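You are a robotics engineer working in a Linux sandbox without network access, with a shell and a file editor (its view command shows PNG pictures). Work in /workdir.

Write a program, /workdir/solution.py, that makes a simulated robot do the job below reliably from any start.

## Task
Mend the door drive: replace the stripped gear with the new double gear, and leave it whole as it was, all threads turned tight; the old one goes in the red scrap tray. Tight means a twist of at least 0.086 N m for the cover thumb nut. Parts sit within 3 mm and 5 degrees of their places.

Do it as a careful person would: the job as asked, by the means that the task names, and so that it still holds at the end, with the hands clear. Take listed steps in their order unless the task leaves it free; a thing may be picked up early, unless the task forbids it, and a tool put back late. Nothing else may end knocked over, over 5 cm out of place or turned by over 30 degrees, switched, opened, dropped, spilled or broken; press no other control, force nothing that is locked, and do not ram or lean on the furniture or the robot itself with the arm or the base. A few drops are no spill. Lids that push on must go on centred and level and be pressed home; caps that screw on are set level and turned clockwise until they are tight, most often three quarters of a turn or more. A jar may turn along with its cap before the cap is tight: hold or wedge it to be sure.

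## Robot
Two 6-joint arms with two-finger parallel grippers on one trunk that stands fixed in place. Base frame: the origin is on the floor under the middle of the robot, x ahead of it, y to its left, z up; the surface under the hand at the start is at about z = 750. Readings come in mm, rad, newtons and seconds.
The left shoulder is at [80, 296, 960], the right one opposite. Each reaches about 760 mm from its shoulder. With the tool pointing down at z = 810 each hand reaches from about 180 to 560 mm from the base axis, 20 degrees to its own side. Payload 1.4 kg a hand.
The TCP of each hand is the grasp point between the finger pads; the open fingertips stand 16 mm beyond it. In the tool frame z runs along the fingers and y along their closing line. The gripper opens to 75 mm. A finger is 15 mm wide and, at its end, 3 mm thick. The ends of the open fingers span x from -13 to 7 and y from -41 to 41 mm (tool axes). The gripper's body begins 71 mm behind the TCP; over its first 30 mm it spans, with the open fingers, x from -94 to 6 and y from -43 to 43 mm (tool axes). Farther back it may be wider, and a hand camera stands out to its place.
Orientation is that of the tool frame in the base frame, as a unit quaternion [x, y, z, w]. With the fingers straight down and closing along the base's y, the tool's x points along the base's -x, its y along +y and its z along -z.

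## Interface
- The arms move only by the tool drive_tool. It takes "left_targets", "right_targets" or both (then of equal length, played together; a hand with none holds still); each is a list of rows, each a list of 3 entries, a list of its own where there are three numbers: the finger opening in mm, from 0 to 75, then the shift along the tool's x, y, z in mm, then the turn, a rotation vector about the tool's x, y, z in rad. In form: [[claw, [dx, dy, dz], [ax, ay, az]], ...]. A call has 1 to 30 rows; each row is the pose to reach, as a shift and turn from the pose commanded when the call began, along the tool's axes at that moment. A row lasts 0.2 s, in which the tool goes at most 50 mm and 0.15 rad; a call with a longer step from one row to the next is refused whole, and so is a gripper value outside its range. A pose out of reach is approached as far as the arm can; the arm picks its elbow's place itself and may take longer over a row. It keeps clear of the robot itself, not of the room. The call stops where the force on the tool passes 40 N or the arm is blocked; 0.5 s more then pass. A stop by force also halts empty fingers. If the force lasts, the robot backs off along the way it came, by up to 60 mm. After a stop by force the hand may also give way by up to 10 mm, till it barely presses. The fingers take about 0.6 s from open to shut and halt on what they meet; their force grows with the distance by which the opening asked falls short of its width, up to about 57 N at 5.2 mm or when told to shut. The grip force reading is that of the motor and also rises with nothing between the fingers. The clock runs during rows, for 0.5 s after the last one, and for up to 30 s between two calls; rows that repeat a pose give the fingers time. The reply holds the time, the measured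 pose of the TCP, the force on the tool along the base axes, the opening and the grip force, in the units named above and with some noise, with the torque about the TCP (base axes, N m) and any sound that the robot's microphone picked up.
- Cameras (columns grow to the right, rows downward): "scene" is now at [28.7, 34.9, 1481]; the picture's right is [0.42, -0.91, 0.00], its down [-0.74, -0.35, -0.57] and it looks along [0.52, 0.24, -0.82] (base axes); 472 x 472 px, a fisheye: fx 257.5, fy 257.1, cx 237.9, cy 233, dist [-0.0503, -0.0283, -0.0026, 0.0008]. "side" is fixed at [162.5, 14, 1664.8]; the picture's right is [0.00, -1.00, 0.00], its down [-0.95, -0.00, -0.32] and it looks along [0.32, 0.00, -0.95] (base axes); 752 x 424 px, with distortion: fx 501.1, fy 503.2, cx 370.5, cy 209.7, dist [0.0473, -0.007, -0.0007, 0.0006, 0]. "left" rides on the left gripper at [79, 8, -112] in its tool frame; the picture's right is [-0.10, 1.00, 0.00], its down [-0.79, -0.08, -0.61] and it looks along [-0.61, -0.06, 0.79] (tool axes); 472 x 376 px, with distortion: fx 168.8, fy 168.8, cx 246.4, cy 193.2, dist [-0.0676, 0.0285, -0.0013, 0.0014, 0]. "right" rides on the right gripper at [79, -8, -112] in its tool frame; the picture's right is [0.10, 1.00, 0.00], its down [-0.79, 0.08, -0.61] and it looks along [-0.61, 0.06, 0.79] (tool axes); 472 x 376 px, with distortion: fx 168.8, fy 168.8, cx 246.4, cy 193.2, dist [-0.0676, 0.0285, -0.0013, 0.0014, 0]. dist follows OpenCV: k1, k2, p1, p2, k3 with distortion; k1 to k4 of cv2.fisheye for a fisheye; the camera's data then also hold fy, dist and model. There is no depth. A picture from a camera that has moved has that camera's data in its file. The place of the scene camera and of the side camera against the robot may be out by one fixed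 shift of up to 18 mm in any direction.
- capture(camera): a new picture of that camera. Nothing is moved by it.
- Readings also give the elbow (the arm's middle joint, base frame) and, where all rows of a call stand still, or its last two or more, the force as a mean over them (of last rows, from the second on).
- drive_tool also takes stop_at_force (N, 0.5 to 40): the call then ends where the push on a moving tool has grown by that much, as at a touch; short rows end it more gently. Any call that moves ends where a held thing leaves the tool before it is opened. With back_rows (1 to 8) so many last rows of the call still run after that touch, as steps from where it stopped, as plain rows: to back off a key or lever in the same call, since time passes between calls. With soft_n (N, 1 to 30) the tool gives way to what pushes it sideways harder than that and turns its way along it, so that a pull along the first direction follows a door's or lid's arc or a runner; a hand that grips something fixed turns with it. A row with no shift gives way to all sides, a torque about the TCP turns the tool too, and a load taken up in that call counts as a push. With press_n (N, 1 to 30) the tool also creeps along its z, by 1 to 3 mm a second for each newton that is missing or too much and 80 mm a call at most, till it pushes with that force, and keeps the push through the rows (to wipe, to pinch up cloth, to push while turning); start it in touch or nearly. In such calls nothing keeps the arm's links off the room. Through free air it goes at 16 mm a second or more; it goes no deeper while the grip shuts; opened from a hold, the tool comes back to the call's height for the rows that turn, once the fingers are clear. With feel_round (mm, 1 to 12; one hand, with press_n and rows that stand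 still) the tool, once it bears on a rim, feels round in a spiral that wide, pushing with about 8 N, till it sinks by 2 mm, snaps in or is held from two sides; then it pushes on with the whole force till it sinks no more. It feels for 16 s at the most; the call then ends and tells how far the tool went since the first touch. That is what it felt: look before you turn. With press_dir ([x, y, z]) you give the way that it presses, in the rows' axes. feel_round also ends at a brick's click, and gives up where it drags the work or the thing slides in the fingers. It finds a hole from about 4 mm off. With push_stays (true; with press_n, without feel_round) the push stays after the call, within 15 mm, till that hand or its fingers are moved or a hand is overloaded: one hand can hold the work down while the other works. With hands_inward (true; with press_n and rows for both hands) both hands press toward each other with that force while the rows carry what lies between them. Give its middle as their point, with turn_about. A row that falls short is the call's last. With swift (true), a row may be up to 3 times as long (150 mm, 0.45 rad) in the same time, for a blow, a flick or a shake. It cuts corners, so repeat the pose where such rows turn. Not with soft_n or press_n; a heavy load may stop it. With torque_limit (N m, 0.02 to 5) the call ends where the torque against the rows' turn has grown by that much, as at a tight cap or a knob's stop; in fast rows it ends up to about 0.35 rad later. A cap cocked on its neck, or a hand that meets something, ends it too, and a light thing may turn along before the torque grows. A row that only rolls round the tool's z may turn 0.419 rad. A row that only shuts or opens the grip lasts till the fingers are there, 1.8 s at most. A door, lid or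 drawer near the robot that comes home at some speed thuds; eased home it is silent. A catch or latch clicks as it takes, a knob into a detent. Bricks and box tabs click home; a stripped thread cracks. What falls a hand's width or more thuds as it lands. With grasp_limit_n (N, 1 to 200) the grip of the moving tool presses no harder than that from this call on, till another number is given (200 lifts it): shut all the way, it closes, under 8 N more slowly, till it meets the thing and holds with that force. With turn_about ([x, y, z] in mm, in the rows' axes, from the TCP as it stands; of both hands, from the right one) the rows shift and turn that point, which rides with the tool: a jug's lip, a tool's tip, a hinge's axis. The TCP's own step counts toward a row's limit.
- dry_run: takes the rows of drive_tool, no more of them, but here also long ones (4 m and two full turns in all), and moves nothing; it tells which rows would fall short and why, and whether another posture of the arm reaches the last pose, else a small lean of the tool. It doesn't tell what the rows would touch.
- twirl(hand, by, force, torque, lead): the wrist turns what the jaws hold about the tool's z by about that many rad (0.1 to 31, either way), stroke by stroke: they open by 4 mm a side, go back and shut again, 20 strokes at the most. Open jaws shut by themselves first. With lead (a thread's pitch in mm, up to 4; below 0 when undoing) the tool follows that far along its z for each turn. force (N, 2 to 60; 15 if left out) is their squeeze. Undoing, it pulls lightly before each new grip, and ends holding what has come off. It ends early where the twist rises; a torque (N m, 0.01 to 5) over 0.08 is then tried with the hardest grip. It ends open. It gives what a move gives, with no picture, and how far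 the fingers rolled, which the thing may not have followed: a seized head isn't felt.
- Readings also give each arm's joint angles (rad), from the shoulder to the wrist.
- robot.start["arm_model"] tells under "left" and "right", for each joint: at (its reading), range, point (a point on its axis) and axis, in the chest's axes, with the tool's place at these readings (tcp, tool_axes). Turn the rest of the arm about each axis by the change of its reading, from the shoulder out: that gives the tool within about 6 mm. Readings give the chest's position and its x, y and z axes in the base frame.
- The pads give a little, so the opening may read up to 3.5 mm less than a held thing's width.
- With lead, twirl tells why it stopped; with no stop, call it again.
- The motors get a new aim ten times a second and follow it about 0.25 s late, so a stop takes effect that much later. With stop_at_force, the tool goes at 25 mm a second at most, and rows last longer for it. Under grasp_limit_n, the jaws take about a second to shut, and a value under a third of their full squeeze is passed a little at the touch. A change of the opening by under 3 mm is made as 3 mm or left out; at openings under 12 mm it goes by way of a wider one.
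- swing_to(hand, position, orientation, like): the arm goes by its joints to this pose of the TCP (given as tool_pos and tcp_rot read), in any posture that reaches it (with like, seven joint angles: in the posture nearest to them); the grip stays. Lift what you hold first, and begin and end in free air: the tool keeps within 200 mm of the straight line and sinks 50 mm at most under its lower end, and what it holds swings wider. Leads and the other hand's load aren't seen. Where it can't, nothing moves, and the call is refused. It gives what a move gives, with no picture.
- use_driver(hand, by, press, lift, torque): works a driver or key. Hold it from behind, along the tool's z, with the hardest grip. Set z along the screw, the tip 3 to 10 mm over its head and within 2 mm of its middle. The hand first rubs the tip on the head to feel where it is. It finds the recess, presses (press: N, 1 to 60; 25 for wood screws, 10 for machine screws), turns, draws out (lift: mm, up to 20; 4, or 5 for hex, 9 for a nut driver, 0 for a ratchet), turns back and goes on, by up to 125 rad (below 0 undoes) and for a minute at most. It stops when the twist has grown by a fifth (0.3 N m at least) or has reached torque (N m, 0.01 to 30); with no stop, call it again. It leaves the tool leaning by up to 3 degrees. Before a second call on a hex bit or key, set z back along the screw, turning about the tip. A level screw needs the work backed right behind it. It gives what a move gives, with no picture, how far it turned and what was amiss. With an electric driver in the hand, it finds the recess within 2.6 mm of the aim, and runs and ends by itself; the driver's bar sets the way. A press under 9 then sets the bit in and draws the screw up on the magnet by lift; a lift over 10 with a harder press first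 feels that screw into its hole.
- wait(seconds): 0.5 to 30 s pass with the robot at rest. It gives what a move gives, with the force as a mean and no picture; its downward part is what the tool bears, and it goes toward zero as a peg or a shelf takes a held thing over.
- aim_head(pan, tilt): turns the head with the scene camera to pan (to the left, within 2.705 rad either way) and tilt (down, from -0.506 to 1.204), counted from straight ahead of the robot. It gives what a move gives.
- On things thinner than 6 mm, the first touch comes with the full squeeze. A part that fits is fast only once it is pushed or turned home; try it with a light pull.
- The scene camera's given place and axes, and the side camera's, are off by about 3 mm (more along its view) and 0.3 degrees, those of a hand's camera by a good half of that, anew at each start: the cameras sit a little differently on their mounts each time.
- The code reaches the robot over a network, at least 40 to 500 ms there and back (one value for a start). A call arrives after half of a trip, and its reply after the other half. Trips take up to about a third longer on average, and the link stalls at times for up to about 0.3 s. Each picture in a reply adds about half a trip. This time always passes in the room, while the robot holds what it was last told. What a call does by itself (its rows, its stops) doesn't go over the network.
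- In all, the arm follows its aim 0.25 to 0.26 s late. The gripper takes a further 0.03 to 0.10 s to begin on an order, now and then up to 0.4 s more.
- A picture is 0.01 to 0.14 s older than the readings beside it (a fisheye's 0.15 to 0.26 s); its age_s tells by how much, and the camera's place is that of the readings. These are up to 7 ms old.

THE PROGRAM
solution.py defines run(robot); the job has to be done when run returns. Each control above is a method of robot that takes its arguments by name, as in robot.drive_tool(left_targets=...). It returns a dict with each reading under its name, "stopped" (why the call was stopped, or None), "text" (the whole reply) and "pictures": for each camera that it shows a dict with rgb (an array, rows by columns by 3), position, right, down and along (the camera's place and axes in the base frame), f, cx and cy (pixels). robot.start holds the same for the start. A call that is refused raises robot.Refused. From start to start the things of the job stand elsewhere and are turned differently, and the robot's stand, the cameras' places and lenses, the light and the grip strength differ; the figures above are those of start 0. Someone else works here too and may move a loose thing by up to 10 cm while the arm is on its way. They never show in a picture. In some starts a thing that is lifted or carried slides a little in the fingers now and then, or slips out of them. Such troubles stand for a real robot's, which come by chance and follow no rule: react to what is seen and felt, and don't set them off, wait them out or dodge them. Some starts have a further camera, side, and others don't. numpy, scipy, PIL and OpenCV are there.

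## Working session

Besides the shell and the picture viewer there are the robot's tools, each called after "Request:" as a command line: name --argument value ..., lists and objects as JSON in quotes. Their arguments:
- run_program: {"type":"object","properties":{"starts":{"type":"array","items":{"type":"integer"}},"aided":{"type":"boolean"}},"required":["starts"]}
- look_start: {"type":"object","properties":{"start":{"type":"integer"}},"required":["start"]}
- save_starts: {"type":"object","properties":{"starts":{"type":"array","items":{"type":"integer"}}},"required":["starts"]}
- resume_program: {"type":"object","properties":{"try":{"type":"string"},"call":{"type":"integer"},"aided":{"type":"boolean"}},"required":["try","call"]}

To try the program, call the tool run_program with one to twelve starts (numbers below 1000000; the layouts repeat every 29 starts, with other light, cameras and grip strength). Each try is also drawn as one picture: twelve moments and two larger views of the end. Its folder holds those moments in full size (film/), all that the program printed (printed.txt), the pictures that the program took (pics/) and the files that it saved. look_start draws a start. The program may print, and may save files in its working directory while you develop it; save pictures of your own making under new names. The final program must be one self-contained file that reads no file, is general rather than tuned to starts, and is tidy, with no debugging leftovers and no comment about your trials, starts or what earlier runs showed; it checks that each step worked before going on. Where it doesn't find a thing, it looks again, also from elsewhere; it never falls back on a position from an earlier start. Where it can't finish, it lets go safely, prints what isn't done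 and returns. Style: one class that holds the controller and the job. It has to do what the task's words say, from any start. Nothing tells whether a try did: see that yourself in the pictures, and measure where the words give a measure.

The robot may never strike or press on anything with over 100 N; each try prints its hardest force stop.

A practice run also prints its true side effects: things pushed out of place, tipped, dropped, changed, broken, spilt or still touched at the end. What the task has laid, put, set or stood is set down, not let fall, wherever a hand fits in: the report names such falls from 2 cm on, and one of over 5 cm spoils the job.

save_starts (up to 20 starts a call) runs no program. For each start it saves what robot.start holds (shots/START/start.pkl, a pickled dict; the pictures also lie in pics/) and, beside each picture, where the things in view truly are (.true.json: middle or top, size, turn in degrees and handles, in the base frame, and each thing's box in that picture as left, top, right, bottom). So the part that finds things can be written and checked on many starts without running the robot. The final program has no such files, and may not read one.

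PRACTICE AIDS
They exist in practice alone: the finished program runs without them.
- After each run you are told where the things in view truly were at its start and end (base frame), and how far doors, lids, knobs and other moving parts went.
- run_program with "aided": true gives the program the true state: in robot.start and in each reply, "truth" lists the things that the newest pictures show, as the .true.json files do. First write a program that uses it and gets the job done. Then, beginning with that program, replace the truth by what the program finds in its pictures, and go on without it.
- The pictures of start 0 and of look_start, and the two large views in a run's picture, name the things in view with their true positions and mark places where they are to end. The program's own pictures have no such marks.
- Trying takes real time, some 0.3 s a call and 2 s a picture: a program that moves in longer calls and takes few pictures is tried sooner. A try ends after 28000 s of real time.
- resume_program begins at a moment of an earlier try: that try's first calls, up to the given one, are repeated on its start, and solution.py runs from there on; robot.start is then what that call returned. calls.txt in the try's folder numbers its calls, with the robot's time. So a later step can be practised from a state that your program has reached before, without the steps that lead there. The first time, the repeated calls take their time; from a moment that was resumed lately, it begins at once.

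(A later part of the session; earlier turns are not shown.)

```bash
        """Lower the held part along its shaft and twist it to and fro until it drops onto its seat."""
        thing = arm.held
        if thing.p[2] > thing.seat[2] + 14:
            self.move(arm, *self.carry_pose(arm, self.seat(thing) + 11 * UP, yaw), 5.0)
            self.look(arm, in_touch=True)
        self.move(arm, *self.carry_pose(arm, self.seat(thing) - 4 * UP, yaw), 3.0)
        last = 0
        for twist in twists + [None]:
            self.look(arm, in_touch=True)
            if thing.p[2] < thing.seat[2] + 1.5:
                return True
            if twist is not None:
                yaws = yaw + np.linspace(last, twist, int(abs(twist - last) / 0.02) + 2)[1:]
                self.follow(arm, self.path(arm, arm.q, [self.carry_pose(arm, self.seat(thing) - 4 * UP, y) for y in yaws]))
                last = twist
        return False

    def take_off(self, thing, wish, for_arm=None):
        self.pick(self.left, thing)
        self.draw_off(self.left)
        self.lay_aside(self.left, wish, for_arm)

    def put_on(self, thing, wish):
        """Fetch a part, thread it onto its shaft and work it home; the nut is left held on the thread's start."""
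        arm = self.left
        twists = [0.06, 0.12, 0, -0.06, -0.12, 0.2, -0.2, 0.3, -0.3] if thing.radius else [0.02, -0.02, 0.04, -0.04, 0]
        for _ in range(5):
            try:
                self.pick(arm, thing)
                yaw = yaw_of(self.drive.R)
                if self.pose(arm)[1][2, 2] < -np.cos(LEANS[1] + 0.05) and self.thread_on(arm, yaw):
                    if thing is self.nut:
                        return
                    if self.work_home(arm, yaw, twists):
                        thing.mounted = True
                        self.let_go(arm, thing.claw)
                        self.rise(arm, STUD_TOP + 22 - thing.p[2] - thing.grip)
                        return
                    self.draw_off(arm)
                self.lay_aside(arm, wish)
            except Dropped as trouble:
                print(trouble)
        raise Trouble(f"the {thing.name} could not be fitted")

    def stroke_range(self, arm):
        """The lean and the two headings between which the hand can go round the nut."""
        ahead = radial(arm, self.nut.p)
        for lean in LEANS:
            ends = []
            for way in (-1, 1):
                heading = ahead
                while abs(heading - ahead) < 1.85 and reaches(
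                        arm, *self.grip_pose(arm, self.nut, hand_axes(heading + 0.1 * way, lean), 6)):
                    heading += 0.1 * way
                ends.append(heading)
            if ends[1] - ends[0] > 1.5:
                return lean, *ends
        raise Trouble("the hand can't go round the nut")

    def swing_back(self, arm, lean, start, end, stops=1):
        """With open fingers, go round the nut from one heading to another."""
        for a, b in zip(np.linspace(start, end, stops + 1), np.linspace(start, end, stops + 1)[1:]):
            headings = np.linspace(a, b, int(abs(b - a) / 0.14) + 2)[1:]
            self.follow(arm, self.path(arm, arm.q, [self.grip_pose(arm, self.nut, hand_axes(h, lean)) for h in headings]))
            self.look(arm)

    def grip_nut(self, arm, lean, heading):
        for _ in range(3):
            for _ in range(2):
                p, R = self.grip_pose(arm, self.nut, hand_axes(heading, lean))
                if np.linalg.norm(p - self.pose(arm)[0]) > 2:
                    self.move(arm, p, R)
                    self.look(arm)
            if self.grasp(arm, self.nut):
                arm.grasp[1] += 0.5 * (arm.hold[0] + self.nut.grip * arm.hold[1][:, 2] - arm.grasp)[1]
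                return
            self.look(arm)
        raise Trouble("the nut could not be gripped")

    def turn_nut(self, arm, start, end, push=0.0, step=0.14, **options):
        """Turn the held nut from one heading to another, following its thread; gives why it was stopped."""
        nut, headings = self.nut, np.linspace(start, end, int(abs(end - start) / step) + 2)[1:]
        heights = nut.rise - push + THREAD_PITCH * (headings - start) / (2 * np.pi)
        poses = [self.carry_pose(arm, self.seat(nut) + z * UP, h) for z, h in zip(heights, headings)]
        stopped = self.follow(arm, self.path(arm, arm.q, poses), **options)
        turned = end - start + wrap(heading_of(self.pose(arm)[1]) - end) if not stopped else (
            (end - start) / 2 + wrap(heading_of(self.pose(arm)[1]) - (start + end) / 2))
        nut.rise = max(0.0, nut.rise + THREAD_PITCH * turned / (2 * np.pi))
        return stopped

    def leave_nut(self, arm):
        self.nut.mounted = True
        self.let_go(arm, self.nut.claw)

    def unscrew_nut(self):
        arm, nut = self.left, self.nut
        if not (self.overlook(arm, self.drive.p - [60, 0, 0]) or self.overlook(arm, self.drive.p - [110, 40, 0])):
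            raise Trouble("the hand camera doesn't find the drive")
        lean, first, last = self.stroke_range(arm)
        heading = np.clip(0, first, last)
        if not any(self.close_in(arm, nut, hand_axes(heading, lean)) for _ in range(2)):
            raise Trouble("the hand camera doesn't find the nut")
        self.swing_back(arm, lean, heading, last, 2)
        for _ in range(int(12 * 2 * np.pi / (last - first))):
            self.swing_back(arm, lean, last, first)
            self.grip_nut(arm, lean, first)
            self.turn_nut(arm, first, last)
            height = nut.p[2]
            self.rise(arm, 6)
            if nut.p[2] > height + 3:
                self.rise(arm, 8)
                if nut.p[2] > height + 9:
                    self.draw_off(arm)
                    return self.lay_aside(arm, NUT_PLACE)
            self.leave_nut(arm)
        raise Trouble("the nut doesn't come off")

    def screw_nut_on(self):
        arm, nut = self.left, self.nut
        self.put_on(nut, NUT_PLACE)
        nut.rise = 4.5
        lean, last, first = self.stroke_range(arm)
        heading = yaw_of(nut.R)
        for _ in range(int(12 * 2 * np.pi / (first - last))):
            if self.turn_nut(arm, heading, last, push=3, torque_limit=TWIST):
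                break
            self.leave_nut(arm)
            self.swing_back(arm, lean, last, first)
            self.grip_nut(arm, lean, first)
            heading = first
        else:
            raise Trouble("the nut doesn't get tight")
        self.leave_nut(arm)
        self.rise(arm, 35)

    def scrap_old_gear(self):
        arm, gear, tray = self.right, self.old_gear, self.tray
        self.park(self.left)
        if not self.spot(self.head_view(), tray) and tray.p is None:
            self.search(arm, tray)
        for _ in range(4):
            try:
                if gear.p is None:
                    self.search(arm, gear)
                self.overlook(arm, gear.p, 110)
                place = tray.p + 4 * UP
                lean = next((lean for lean in LEANS if reaches(
                    arm, place + (gear.grip + 40) * UP, hand_axes(radial(arm, place), lean))), LEANS[-1])
                self.pick(arm, gear, lean)
                for _ in range(3):
                    self.travel(arm, *self.carry_pose(arm, place + 36 * UP, radial(arm, place)))
                    view, before = self.look(arm), tray.p
                    if not (view and self.spot(view, tray)):
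                        self.spot(self.head_view(), tray)
                    place = tray.p + 4 * UP
                    if np.linalg.norm(tray.p - before) < 12:
                        break
                self.set_down(arm, place, radial(arm, place), 26)
                return self.park(arm)
            except Dropped as trouble:
                print(trouble)
        raise Trouble("the old gear could not be put in the tray")

    # ------------------------------------------------------------ the job

    def steps(self):
        return [
            ("find the drive", self.find_work),
            ("take off the nut", self.unscrew_nut),
            ("take off the cover", lambda: self.take_off(self.cover, COVER_PLACE)),
            ("take out the output gear", lambda: self.take_off(self.output_gear, GEAR_PLACE)),
            ("take out the stripped gear", lambda: self.take_off(self.old_gear, HAND_OVER_PLACE, self.right)),
            ("fit the new gear", lambda: self.put_on(self.new_gear, GEAR_PLACE)),
            ("fit the output gear", lambda: self.put_on(self.output_gear, GEAR_PLACE)),
            ("fit the cover", lambda: self.put_on(self.cover, COVER_PLACE)),
            ("screw the nut tight", self.screw_nut_on),
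            ("put the stripped gear in the tray", self.scrap_old_gear),
        ]

    def give_up(self):
        """Set down what is held and take the hands clear."""
        for arm in (self.left, self.right):
            for action in (lambda: arm.held and self.lay_aside(arm, GEAR_PLACE), lambda: self.park(arm)):
                try:
                    action()
                except (Trouble, self.robot.Refused) as trouble:
                    print(trouble)

    def run(self):
        steps = self.steps()
        for number, (name, step) in enumerate(steps):
            try:
                step()
            except (Trouble, self.robot.Refused) as trouble:
                print(f"Stopped: {trouble}.")
                self.give_up()
                print("Not done: " + "; ".join(name for name, _ in steps[number:]) + ".")
                return
            print(f"Done: {name}.")


def run(robot):
    Mender(robot).run()
'''
s=s.replace('''TWIST = 0.15
''','''TWIST = 0.15
# Where parts are laid aside if there is room, from the drive's middle.
NUT_PLACE, GEAR_PLACE, COVER_PLACE, HAND_OVER_PLACE = (-140, -10), (-135, 50), (10, -105), (-125, -90)
''')
s=s.replace("radius=None, mounted=False)","radius=None, mounted=False, rise=0.0)")
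open('dev/job.py','w').write(s)
E
cat > dev/rec.py <<'E'
"""dev wrapper: logs calls, truth and views"""
import sys,os,pickle,time,traceback,numpy as np
np.set_printoptions(precision=1,suppress=True,linewidth=220)
from job import *
import job
NAMES={'nut':('cover thumb nut',6.5),'cover':('drive cover',17),'output gear':('output gear',9),'old gear':('stripped gear',12.5),'new gear':('double gear',12.5),'drive':('door drive',38),'tray':('scrap tray',9)}
LOG=[None]
def log(*a):
    if LOG[0] is None: LOG[0]=open('log.txt','a')
    print(*a,file=LOG[0],flush=True)
class Rec:
    def __init__(s,robot,n=0): s._r=robot;s.start=robot.start;s.Refused=robot.Refused;s.n=n;s.truth={};s.fresh=set();s.t=0;s.last=robot.start;s.see(robot.start)
    def see(s,r):
        if r.get('pictures'): s.fresh=set()
        for t in r.get('truth',[]) or []: s.truth[t['name']]=t;s.fresh.add(t['name'])
        s.t=r.get('time_s',s.t)
    def __getattr__(s,k):
        f=getattr(s._r,k)
        def g(**a):
            try: r=f(**a)
            except s.Refused as e: log('REFUSED',k,e);raise
            s.n+=1;s.see(r)
            if 'left_opening' in r: s.last=r
            if r.get('stopped'): log('   STOP',s.n,r['stopped'])
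            for l in r['text'].split('\n'):
                if l.strip() and not l.startswith(('time_s','left_','right_','chest','head','taken','left joints','right joints')): log('   TEXT',s.n,l[:300])
            return r
        return g
class Dev(Mender):
    moves=[];depth=0
    def T(c,name):
        k,h=NAMES[name];t=c.robot.truth
        if k not in t or 'drive board' not in t: return np.full(3,np.nan),np.nan,np.nan
        b=t['drive board'];B=spin(np.radians(b['yaw']))
        return (np.array(t[k]['centre'])-b['centre'])@B-[0,0,h+4],wrap(t[k]['yaw']-b['yaw'],360),t[k]['tilt']
    def rel(c,name):
        t=c.things[name];p,y,tl=c.T(name)
        if t.p is None: return f'{name} unknown, true {p}'
        return f"{name} est {t.p} {np.degrees(yaw_of(t.R)):.1f} true {p} {y:.0f} tilt {tl}{'' if NAMES[name][0] in c.robot.fresh else ' (old)'}"
    def keep(c,v,tag,arm=None):
        d={k:getattr(v,k) for k in('p','R','f','c','dist','fisheye','free')};d['rgb']=v.rgb.astype(np.uint8);d['prior']=getattr(v,'prior',None)
        d['truth']={n:c.T(n) for n in NAMES};d['things']={k:(None if t.p is None else t.p.copy(),t.R.copy(),t.mounted) for k,t in c.things.items()}
        if arm: d.update(arm=arm.name,opening=arm.opening,held=arm.held and arm.held.name,eye=(arm.eye,arm.eye_axes),q=arm.q,bend=bend(arm,arm.q),hold=getattr(arm,'hold',None))
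        os.makedirs('views',exist_ok=True);pickle.dump(d,open(f'views/{c.robot.n:04d}_{tag}.pkl','wb'))
    def snap(c,arm):
        v=c.v=super().snap(arm);v.prior=(v.p,v.R);return v
    def head_view(c):
        v=super().head_view();c.keep(v,'head');return v
    def look(c,arm,in_touch=False):
        a=c.pose(arm)[0];v=super().look(arm,in_touch);b,R=c.pose(arm);who=sys._getframe(1).f_code.co_name
        c.keep(c.v,who,arm);name=arm.held.name if arm.held else getattr(c,'target',None)
        log(c.robot.n,'%.0fs'%c.robot.t,who,'G',b+R@arm.grasp,'h %.2f'%heading_of(R),'surp',b-a,'sh %.2f %.2f'%(c.v.share,c.v.drive_share),'' if v else 'LOST','op',arm.opening,'|',c.rel(name) if name else '','| D',c.drive.p[:2],'%.1f'%np.degrees(yaw_of(c.drive.R)),c.T('drive')[0][:2],c.T('drive')[1])
        return v
    def spot(c,view,thing,anywhere=True):
        r=super().spot(view,thing,anywhere);log('    spot',r,c.rel(thing.name));return r
    def send(c,arm,aims,**o):
        q0,a0=arm.q,arm.aim
        try: return super().send(arm,aims,**o)
        finally:
            r=c.robot.last;c.moves.append((c.robot.n,arm.name,sys._getframe(1).f_code.co_name,sys._getframe(2).f_code.co_name,q0,a0,np.array(aims),arm.q,r[arm.name+'_contact_force'],r[arm.name+'_ft_torque'],r[arm.name+'_finger_force'],arm.opening))
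    def pick(c,arm,thing,*a): c.target=thing.name;return super().pick(arm,thing,*a)
    def save(c,name):
        pickle.dump({k:v for k,v in c.__dict__.items() if k not in('robot','v')}|{'truth':c.robot.truth},open(f'state_{name}.pkl','wb'));pickle.dump(c.moves,open('moves.pkl','wb'));log('SAVED',name,'at call',c.robot.n)
    def steps(c):
        def w(i,n,f):
            def g():
                log('=====',n)
                try: f()
                except Exception: log(traceback.format_exc());raise
                finally: c.save(str(i))
                log('   ',' | '.join(f'{k} {c.T(k)[0]} {c.T(k)[1]:.0f} {c.T(k)[2]}' for k in NAMES))
            return g
        return [(n,w(i,n,f)) for i,(n,f) in enumerate(super().steps())][getattr(c,'first',0):getattr(c,'upto',99)]
def restore(cls,robot,fn,n):
    c=cls.__new__(cls);d=pickle.load(open(fn,'rb'));robot=Rec(robot,n);robot.truth=d.pop('truth')|robot.truth;c.__dict__.update(d);c.robot=robot;c.take_readings(robot.start);return c
def start_no(): return int(os.getcwd().split('start')[-1])
E
cat > solution.py <<'E'
import sys;sys.path.insert(0,'/workdir/dev')
from rec import *
def run(robot):
    c=Dev(Rec(robot));arm,nut=c.left,c.nut;c.target='nut'
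    c.find_work();log('found',c.rel('drive'),c.rel('tray'),c.rel('new gear'))
    c.overlook(arm,c.drive.p-[60,0,0])
    lean,first,last=c.stroke_range(arm);log('range',lean,first,last,radial(arm,nut.p))
    h=np.clip(0,first,last);c.close_in(arm,nut,hand_axes(h,lean))
    def show(t):
        r=c.robot.last;R=c.frame@c.pose(arm)[1]
        log('   >>',t,'h %.3f'%heading_of(c.pose(arm)[1]),'lag',(arm.aim-arm.q)*1e3,'F',r['left_contact_force'],'T',r['left_ft_torque'],'Tz %.3f'%(R[:,2]@r['left_ft_torque']),'grip',r['left_finger_force'],arm.opening)
    c.grip_nut(arm,lean,h);show('gripped')
    for d in (.03,.06,.1,.2,.5,1.5):
        c.turn_nut(arm,heading_of(c.pose(arm)[1]),h+d,step=.14 if d>.2 else .03);show('undo %.2f'%d)
    c.look(arm,True);s=start_no()
    if s%4==0: c.turn_nut(arm,h+1.5,h-.6,torque_limit=.15);show('fast')
    elif s%4==1: c.turn_nut(arm,h+1.5,h+.4,torque_limit=.15);show('fast');c.turn_nut(arm,h+.4,h-.6,step=.03,torque_limit=.15);show('slow')
    else:
        if s%4==3: c.leave_nut(arm);nut.squeeze=12;c.grasp(arm,nut)
        for d in (.6,.3,.2,.1,.05,0,-.05,-.1,-.15,-.2,-.3):
            c.turn_nut(arm,heading_of(c.pose(arm)[1]),h+d,step=.14 if d>.2 else .03);show('do %.2f'%d)
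            if d<=0: c.look(arm,True)
    c.look(arm,True);c.send(arm,[arm.aim]*2);show('after');c.leave_nut(arm);show('open');c.look(arm)
    c.rise(arm,35);show('up');c.rise(arm,-10);show('down');c.look(arm);c.park(arm);c.save('end')
E
python3 -c "
import sys;sys.path.insert(0,'dev')
from rec import *
from mont import st
from types import SimpleNamespace as NS
c=Mender(NS(start=st(0)));print(c.left.park,c.right.park,true_pose(c.left,c.left.park),c.left.q,c.left.zero)"
```

```text
[-0.4 -0.4  2.1  1.2  1.5 -0.4] [-0.4 -0.4  2.1  1.2  1.5 -0.4] (array([230., 370., 215.]), array([[-1. ,  0. ,  0.2],
       [ 0. ,  1. , -0. ],
       [-0.2, -0. , -1. ]])) [0.2 0.1 1.6 1.4 1.6 0.2] [0.2 0.1 1.6 1.4 1.6 0.2]
```

Request:
run_program --starts '[0,5,22,3]' --aided true

```text
start 0: the program ran to its end; ended at 46 s after 32 calls; force stops 0; side effects: none; picture: runs/012_start0/film.png
truly, at the start (base frame, mm): double gear middle [339.0, 255.0, 770.0], turned -95.0 degrees; drive cover middle [442.0, 74.0, 808.0], turned -45.0 degrees; cover thumb nut middle [442.0, 74.0, 831.0], turned -45.0 degrees; red scrap tray top [610.0, -48.0, 762.0], turned -45.0 degrees; drive board middle [421.0, 53.0, 754.0], turned -45.0 degrees; door drive middle [442.0, 74.0, 796.0], turned -45.0 degrees; drive leaflet middle [615.0, 219.0, 886.0], turned -45.0 degrees; polish tin lid middle [350.0, 499.0, 766.0], turned -45.0 degrees; polish tin middle [350.0, 499.0, 759.0], turned -45.0 degrees; tester switch middle [221.0, 510.0, 777.0], slid to 0.0 (shut 0.0, open 12.0); lamp tester middle [222.0, 534.0, 764.0], turned -45.0 degrees; battery lid middle [200.0, 545.0, 773.0], turned to -0.0 degrees (shut 0.0, open 115.0); scrap tray middle [610.0, -48.0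, 767.0], turned -45.0 degrees
truly, at the end (base frame, mm): double gear middle [339.0, 255.0, 770.0], turned -95.0 degrees; drive cover middle [442.0, 74.0, 808.0], turned -45.0 degrees; cover thumb nut middle [442.0, 74.0, 831.0], turned -54.0 degrees; red scrap tray top [610.0, -48.0, 762.0], turned -45.0 degrees; tester switch middle [221.0, 510.0, 777.0], slid to 0.0 (shut 0.0, open 12.0); lamp tester middle [222.0, 534.0, 764.0], turned -45.0 degrees; battery lid middle [200.0, 545.0, 773.0], turned to -0.0 degrees (shut 0.0, open 115.0); polish tin lid middle [350.0, 499.0, 766.0], turned -45.0 degrees; polish tin middle [350.0, 499.0, 759.0], turned -45.0 degrees; model bonnet middle [103.0, 605.0, 754.0], turned -45.0 degrees; turntable plate middle [353.0, 686.0, 780.0], turned to 0.0 degrees (shut 0.0, open 360.0); turntable middle [344.0, 677.0, 763.0], turned -45.0 degrees; rechargeable cell middle [172.0, 712.0, 757.0], turned -45.0 degrees; door drive middle [442.0, 74.0, 796.0], turned -45.0 degrees; lid middle [147.0, 736.0, 792.0], turned -45.0 degrees; model roof panel middle [46.0, 682.0, 758.0], turned -45.0 degrees
truly, parts that move: tester switch slides from 0 (shut) to 12 (open) mm: 0 at the start, 0 to 0 on the way, 0 at the end; battery lid turns from 0 (shut) to 115 (open) degrees: -0 at the start, -0 to -0 on the way, -0 at the end; turntable key slides from 0 (shut) to 2 (open) mm: -0 at the start, -0 to -0 on the way, -0 at the end; turntable plate turns from 0 (shut) to 360 (open) degrees: 0 at the start, 0 to 0 on the way, 0 at the end; bit case lid turns from 0 (shut) to 125 (open) degrees: -0 at the start, -0 to -0 on the way, -0 at the end

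start 5: the program ran to its end; ended at 61 s after 36 calls; force stops 0; side effects: none; picture: runs/012_start5/film.png
truly, at the start (base frame, mm): double gear middle [347.0, 190.0, 770.0], turned -123.0 degrees; drive cover middle [477.0, 39.0, 808.0], turned -45.0 degrees; cover thumb nut middle [477.0, 39.0, 831.0], turned -45.0 degrees; red scrap tray top [645.0, -83.0, 762.0], turned -45.0 degrees; door drive middle [477.0, 39.0, 796.0], turned -45.0 degrees; drive board middle [456.0, 18.0, 754.0], turned -45.0 degrees; drive leaflet middle [650.0, 184.0, 886.0], turned -45.0 degrees; tester switch middle [256.0, 474.0, 777.0], slid to 0.0 (shut 0.0, open 12.0); polish tin lid middle [385.0, 463.0, 766.0], turned -45.0 degrees; polish tin middle [385.0, 463.0, 759.0], turned -45.0 degrees; lamp tester middle [257.0, 498.0, 764.0], turned -45.0 degrees; battery lid middle [236.0, 510.0, 773.0], turned to -0.0 degrees (shut 0.0, open 115.0)
truly, at the end (base frame, mm): double gear middle [347.0, 190.0, 770.0], turned -123.0 degrees; drive cover middle [477.0, 39.0, 808.0], turned -45.0 degrees; cover thumb nut middle [477.0, 39.0, 831.0], turned -57.0 degrees; red scrap tray top [645.0, -83.0, 762.0], turned -45.0 degrees; tester switch middle [256.0, 474.0, 777.0], slid to 0.0 (shut 0.0, open 12.0); battery lid middle [236.0, 510.0, 773.0], turned to -0.0 degrees (shut 0.0, open 115.0); lamp tester middle [257.0, 498.0, 764.0], turned -45.0 degrees; polish tin lid middle [385.0, 463.0, 766.0], turned -45.0 degrees; polish tin middle [385.0, 463.0, 759.0], turned -45.0 degrees; model bonnet middle [138.0, 570.0, 754.0], turned -45.0 degrees; rechargeable cell middle [222.0, 662.0, 757.0], turned -45.0 degrees; model roof panel middle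 [82.0, 646.0, 758.0], turned -45.0 degrees; lid middle [183.0, 701.0, 792.0], turned -45.0 degrees; turntable middle [379.0, 642.0, 763.0], turned -45.0 degrees; lid middle [153.0, 731.0, 792.0], turned -45.0 degrees; red paint pot middle [153.0, 731.0, 772.0], turned -45.0 degrees
truly, parts that move: tester switch slides from 0 (shut) to 12 (open) mm: 0 at the start, 0 to 0 on the way, 0 at the end; battery lid turns from 0 (shut) to 115 (open) degrees: -0 at the start, -0 to -0 on the way, -0 at the end; turntable key slides from 0 (shut) to 2 (open) mm: -0 at the start, -0 to -0 on the way, -0 at the end; turntable plate turns from 0 (shut) to 360 (open) degrees: 0 at the start, 0 to 0 on the way, 0 at the end

start 22: the program ran to its end; ended at 77 s after 52 calls; force stops 0; side effects: none; picture: runs/012_start22/film.png
truly, at the start (base frame, mm): double gear middle [431.0, 218.0, 770.0], turned 25.0 degrees; drive cover middle [415.0, -10.0, 808.0], turned -90.0 degrees; cover thumb nut middle [415.0, -10.0, 831.0], turned -90.0 degrees; red scrap tray top [447.0, -215.0, 762.0], turned -90.0 degrees; door drive middle [415.0, -10.0, 796.0], turned -90.0 degrees; drive board middle [385.0, -10.0, 754.0], turned -90.0 degrees; scrap tray middle [447.0, -215.0, 767.0], turned -90.0 degrees; drive leaflet middle [640.0, -30.0, 886.0], turned -90.0 degrees
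truly, at the end (base frame, mm): double gear middle [431.0, 218.0, 770.0], turned 25.0 degrees; drive cover middle [415.0, -10.0, 808.0], turned -90.0 degrees; cover thumb nut middle [415.0, -10.0, 831.0], turned -102.0 degrees; red scrap tray top [447.0, -215.0, 762.0], turned -90.0 degrees; scrap tray middle [447.0, -215.0, 767.0], turned -90.0 degrees; tester switch middle [567.0, 454.0, 777.0], slid to 0.0 (shut 0.0, open 12.0); battery lid middle [577.0, 493.0, 773.0], turned to -0.0 degrees (shut 0.0, open 115.0); lamp tester middle [584.0, 470.0, 764.0], turned -90.0 degrees; drive board middle [385.0, -10.0, 754.0], turned -90.0 degrees; door drive middle [415.0, -10.0, 796.0], turned -90.0 degrees
truly, parts that move: tester switch slides from 0 (shut) to 12 (open) mm: 0 at the start, 0 to 0 on the way, 0 at the end; battery lid turns from 0 (shut) to 115 (open) degrees: -0 at the start, -0 to -0 on the way, -0 at the end

start 3: the program ran to its end; ended at 63 s after 49 calls; force stops 0; side effects: none; picture: runs/012_start3/film.png
truly, at the start (base frame, mm): double gear middle [433.0, 180.0, 770.0], turned -63.0 degrees; drive cover middle [465.0, 40.0, 808.0], turned -90.0 degrees; cover thumb nut middle [465.0, 40.0, 831.0], turned -90.0 degrees; red scrap tray top [497.0, -165.0, 762.0], turned -90.0 degrees; door drive middle [465.0, 40.0, 796.0], turned -90.0 degrees; drive board middle [435.0, 40.0, 754.0], turned -90.0 degrees; scrap tray middle [497.0, -165.0, 767.0], turned -90.0 degrees; drive leaflet middle [690.0, 20.0, 886.0], turned -90.0 degrees
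truly, at the end (base frame, mm): double gear middle [433.0, 180.0, 770.0], turned -63.0 degrees; drive cover middle [466.0, 40.0, 808.0], turned -90.0 degrees; cover thumb nut middle [465.0, 40.0, 831.0], turned -100.0 degrees; red scrap tray top [497.0, -165.0, 762.0], turned -90.0 degrees; scrap tray middle [497.0, -165.0, 767.0], turned -90.0 degrees; drive board middle [435.0, 40.0, 754.0], turned -90.0 degrees; door drive middle [465.0, 40.0, 796.0], turned -90.0 degrees
truly, parts that move: tester switch slides from 0 (shut) to 12 (open) mm: 0 at the start, 0 to 0 on the way, 0 at the end
```

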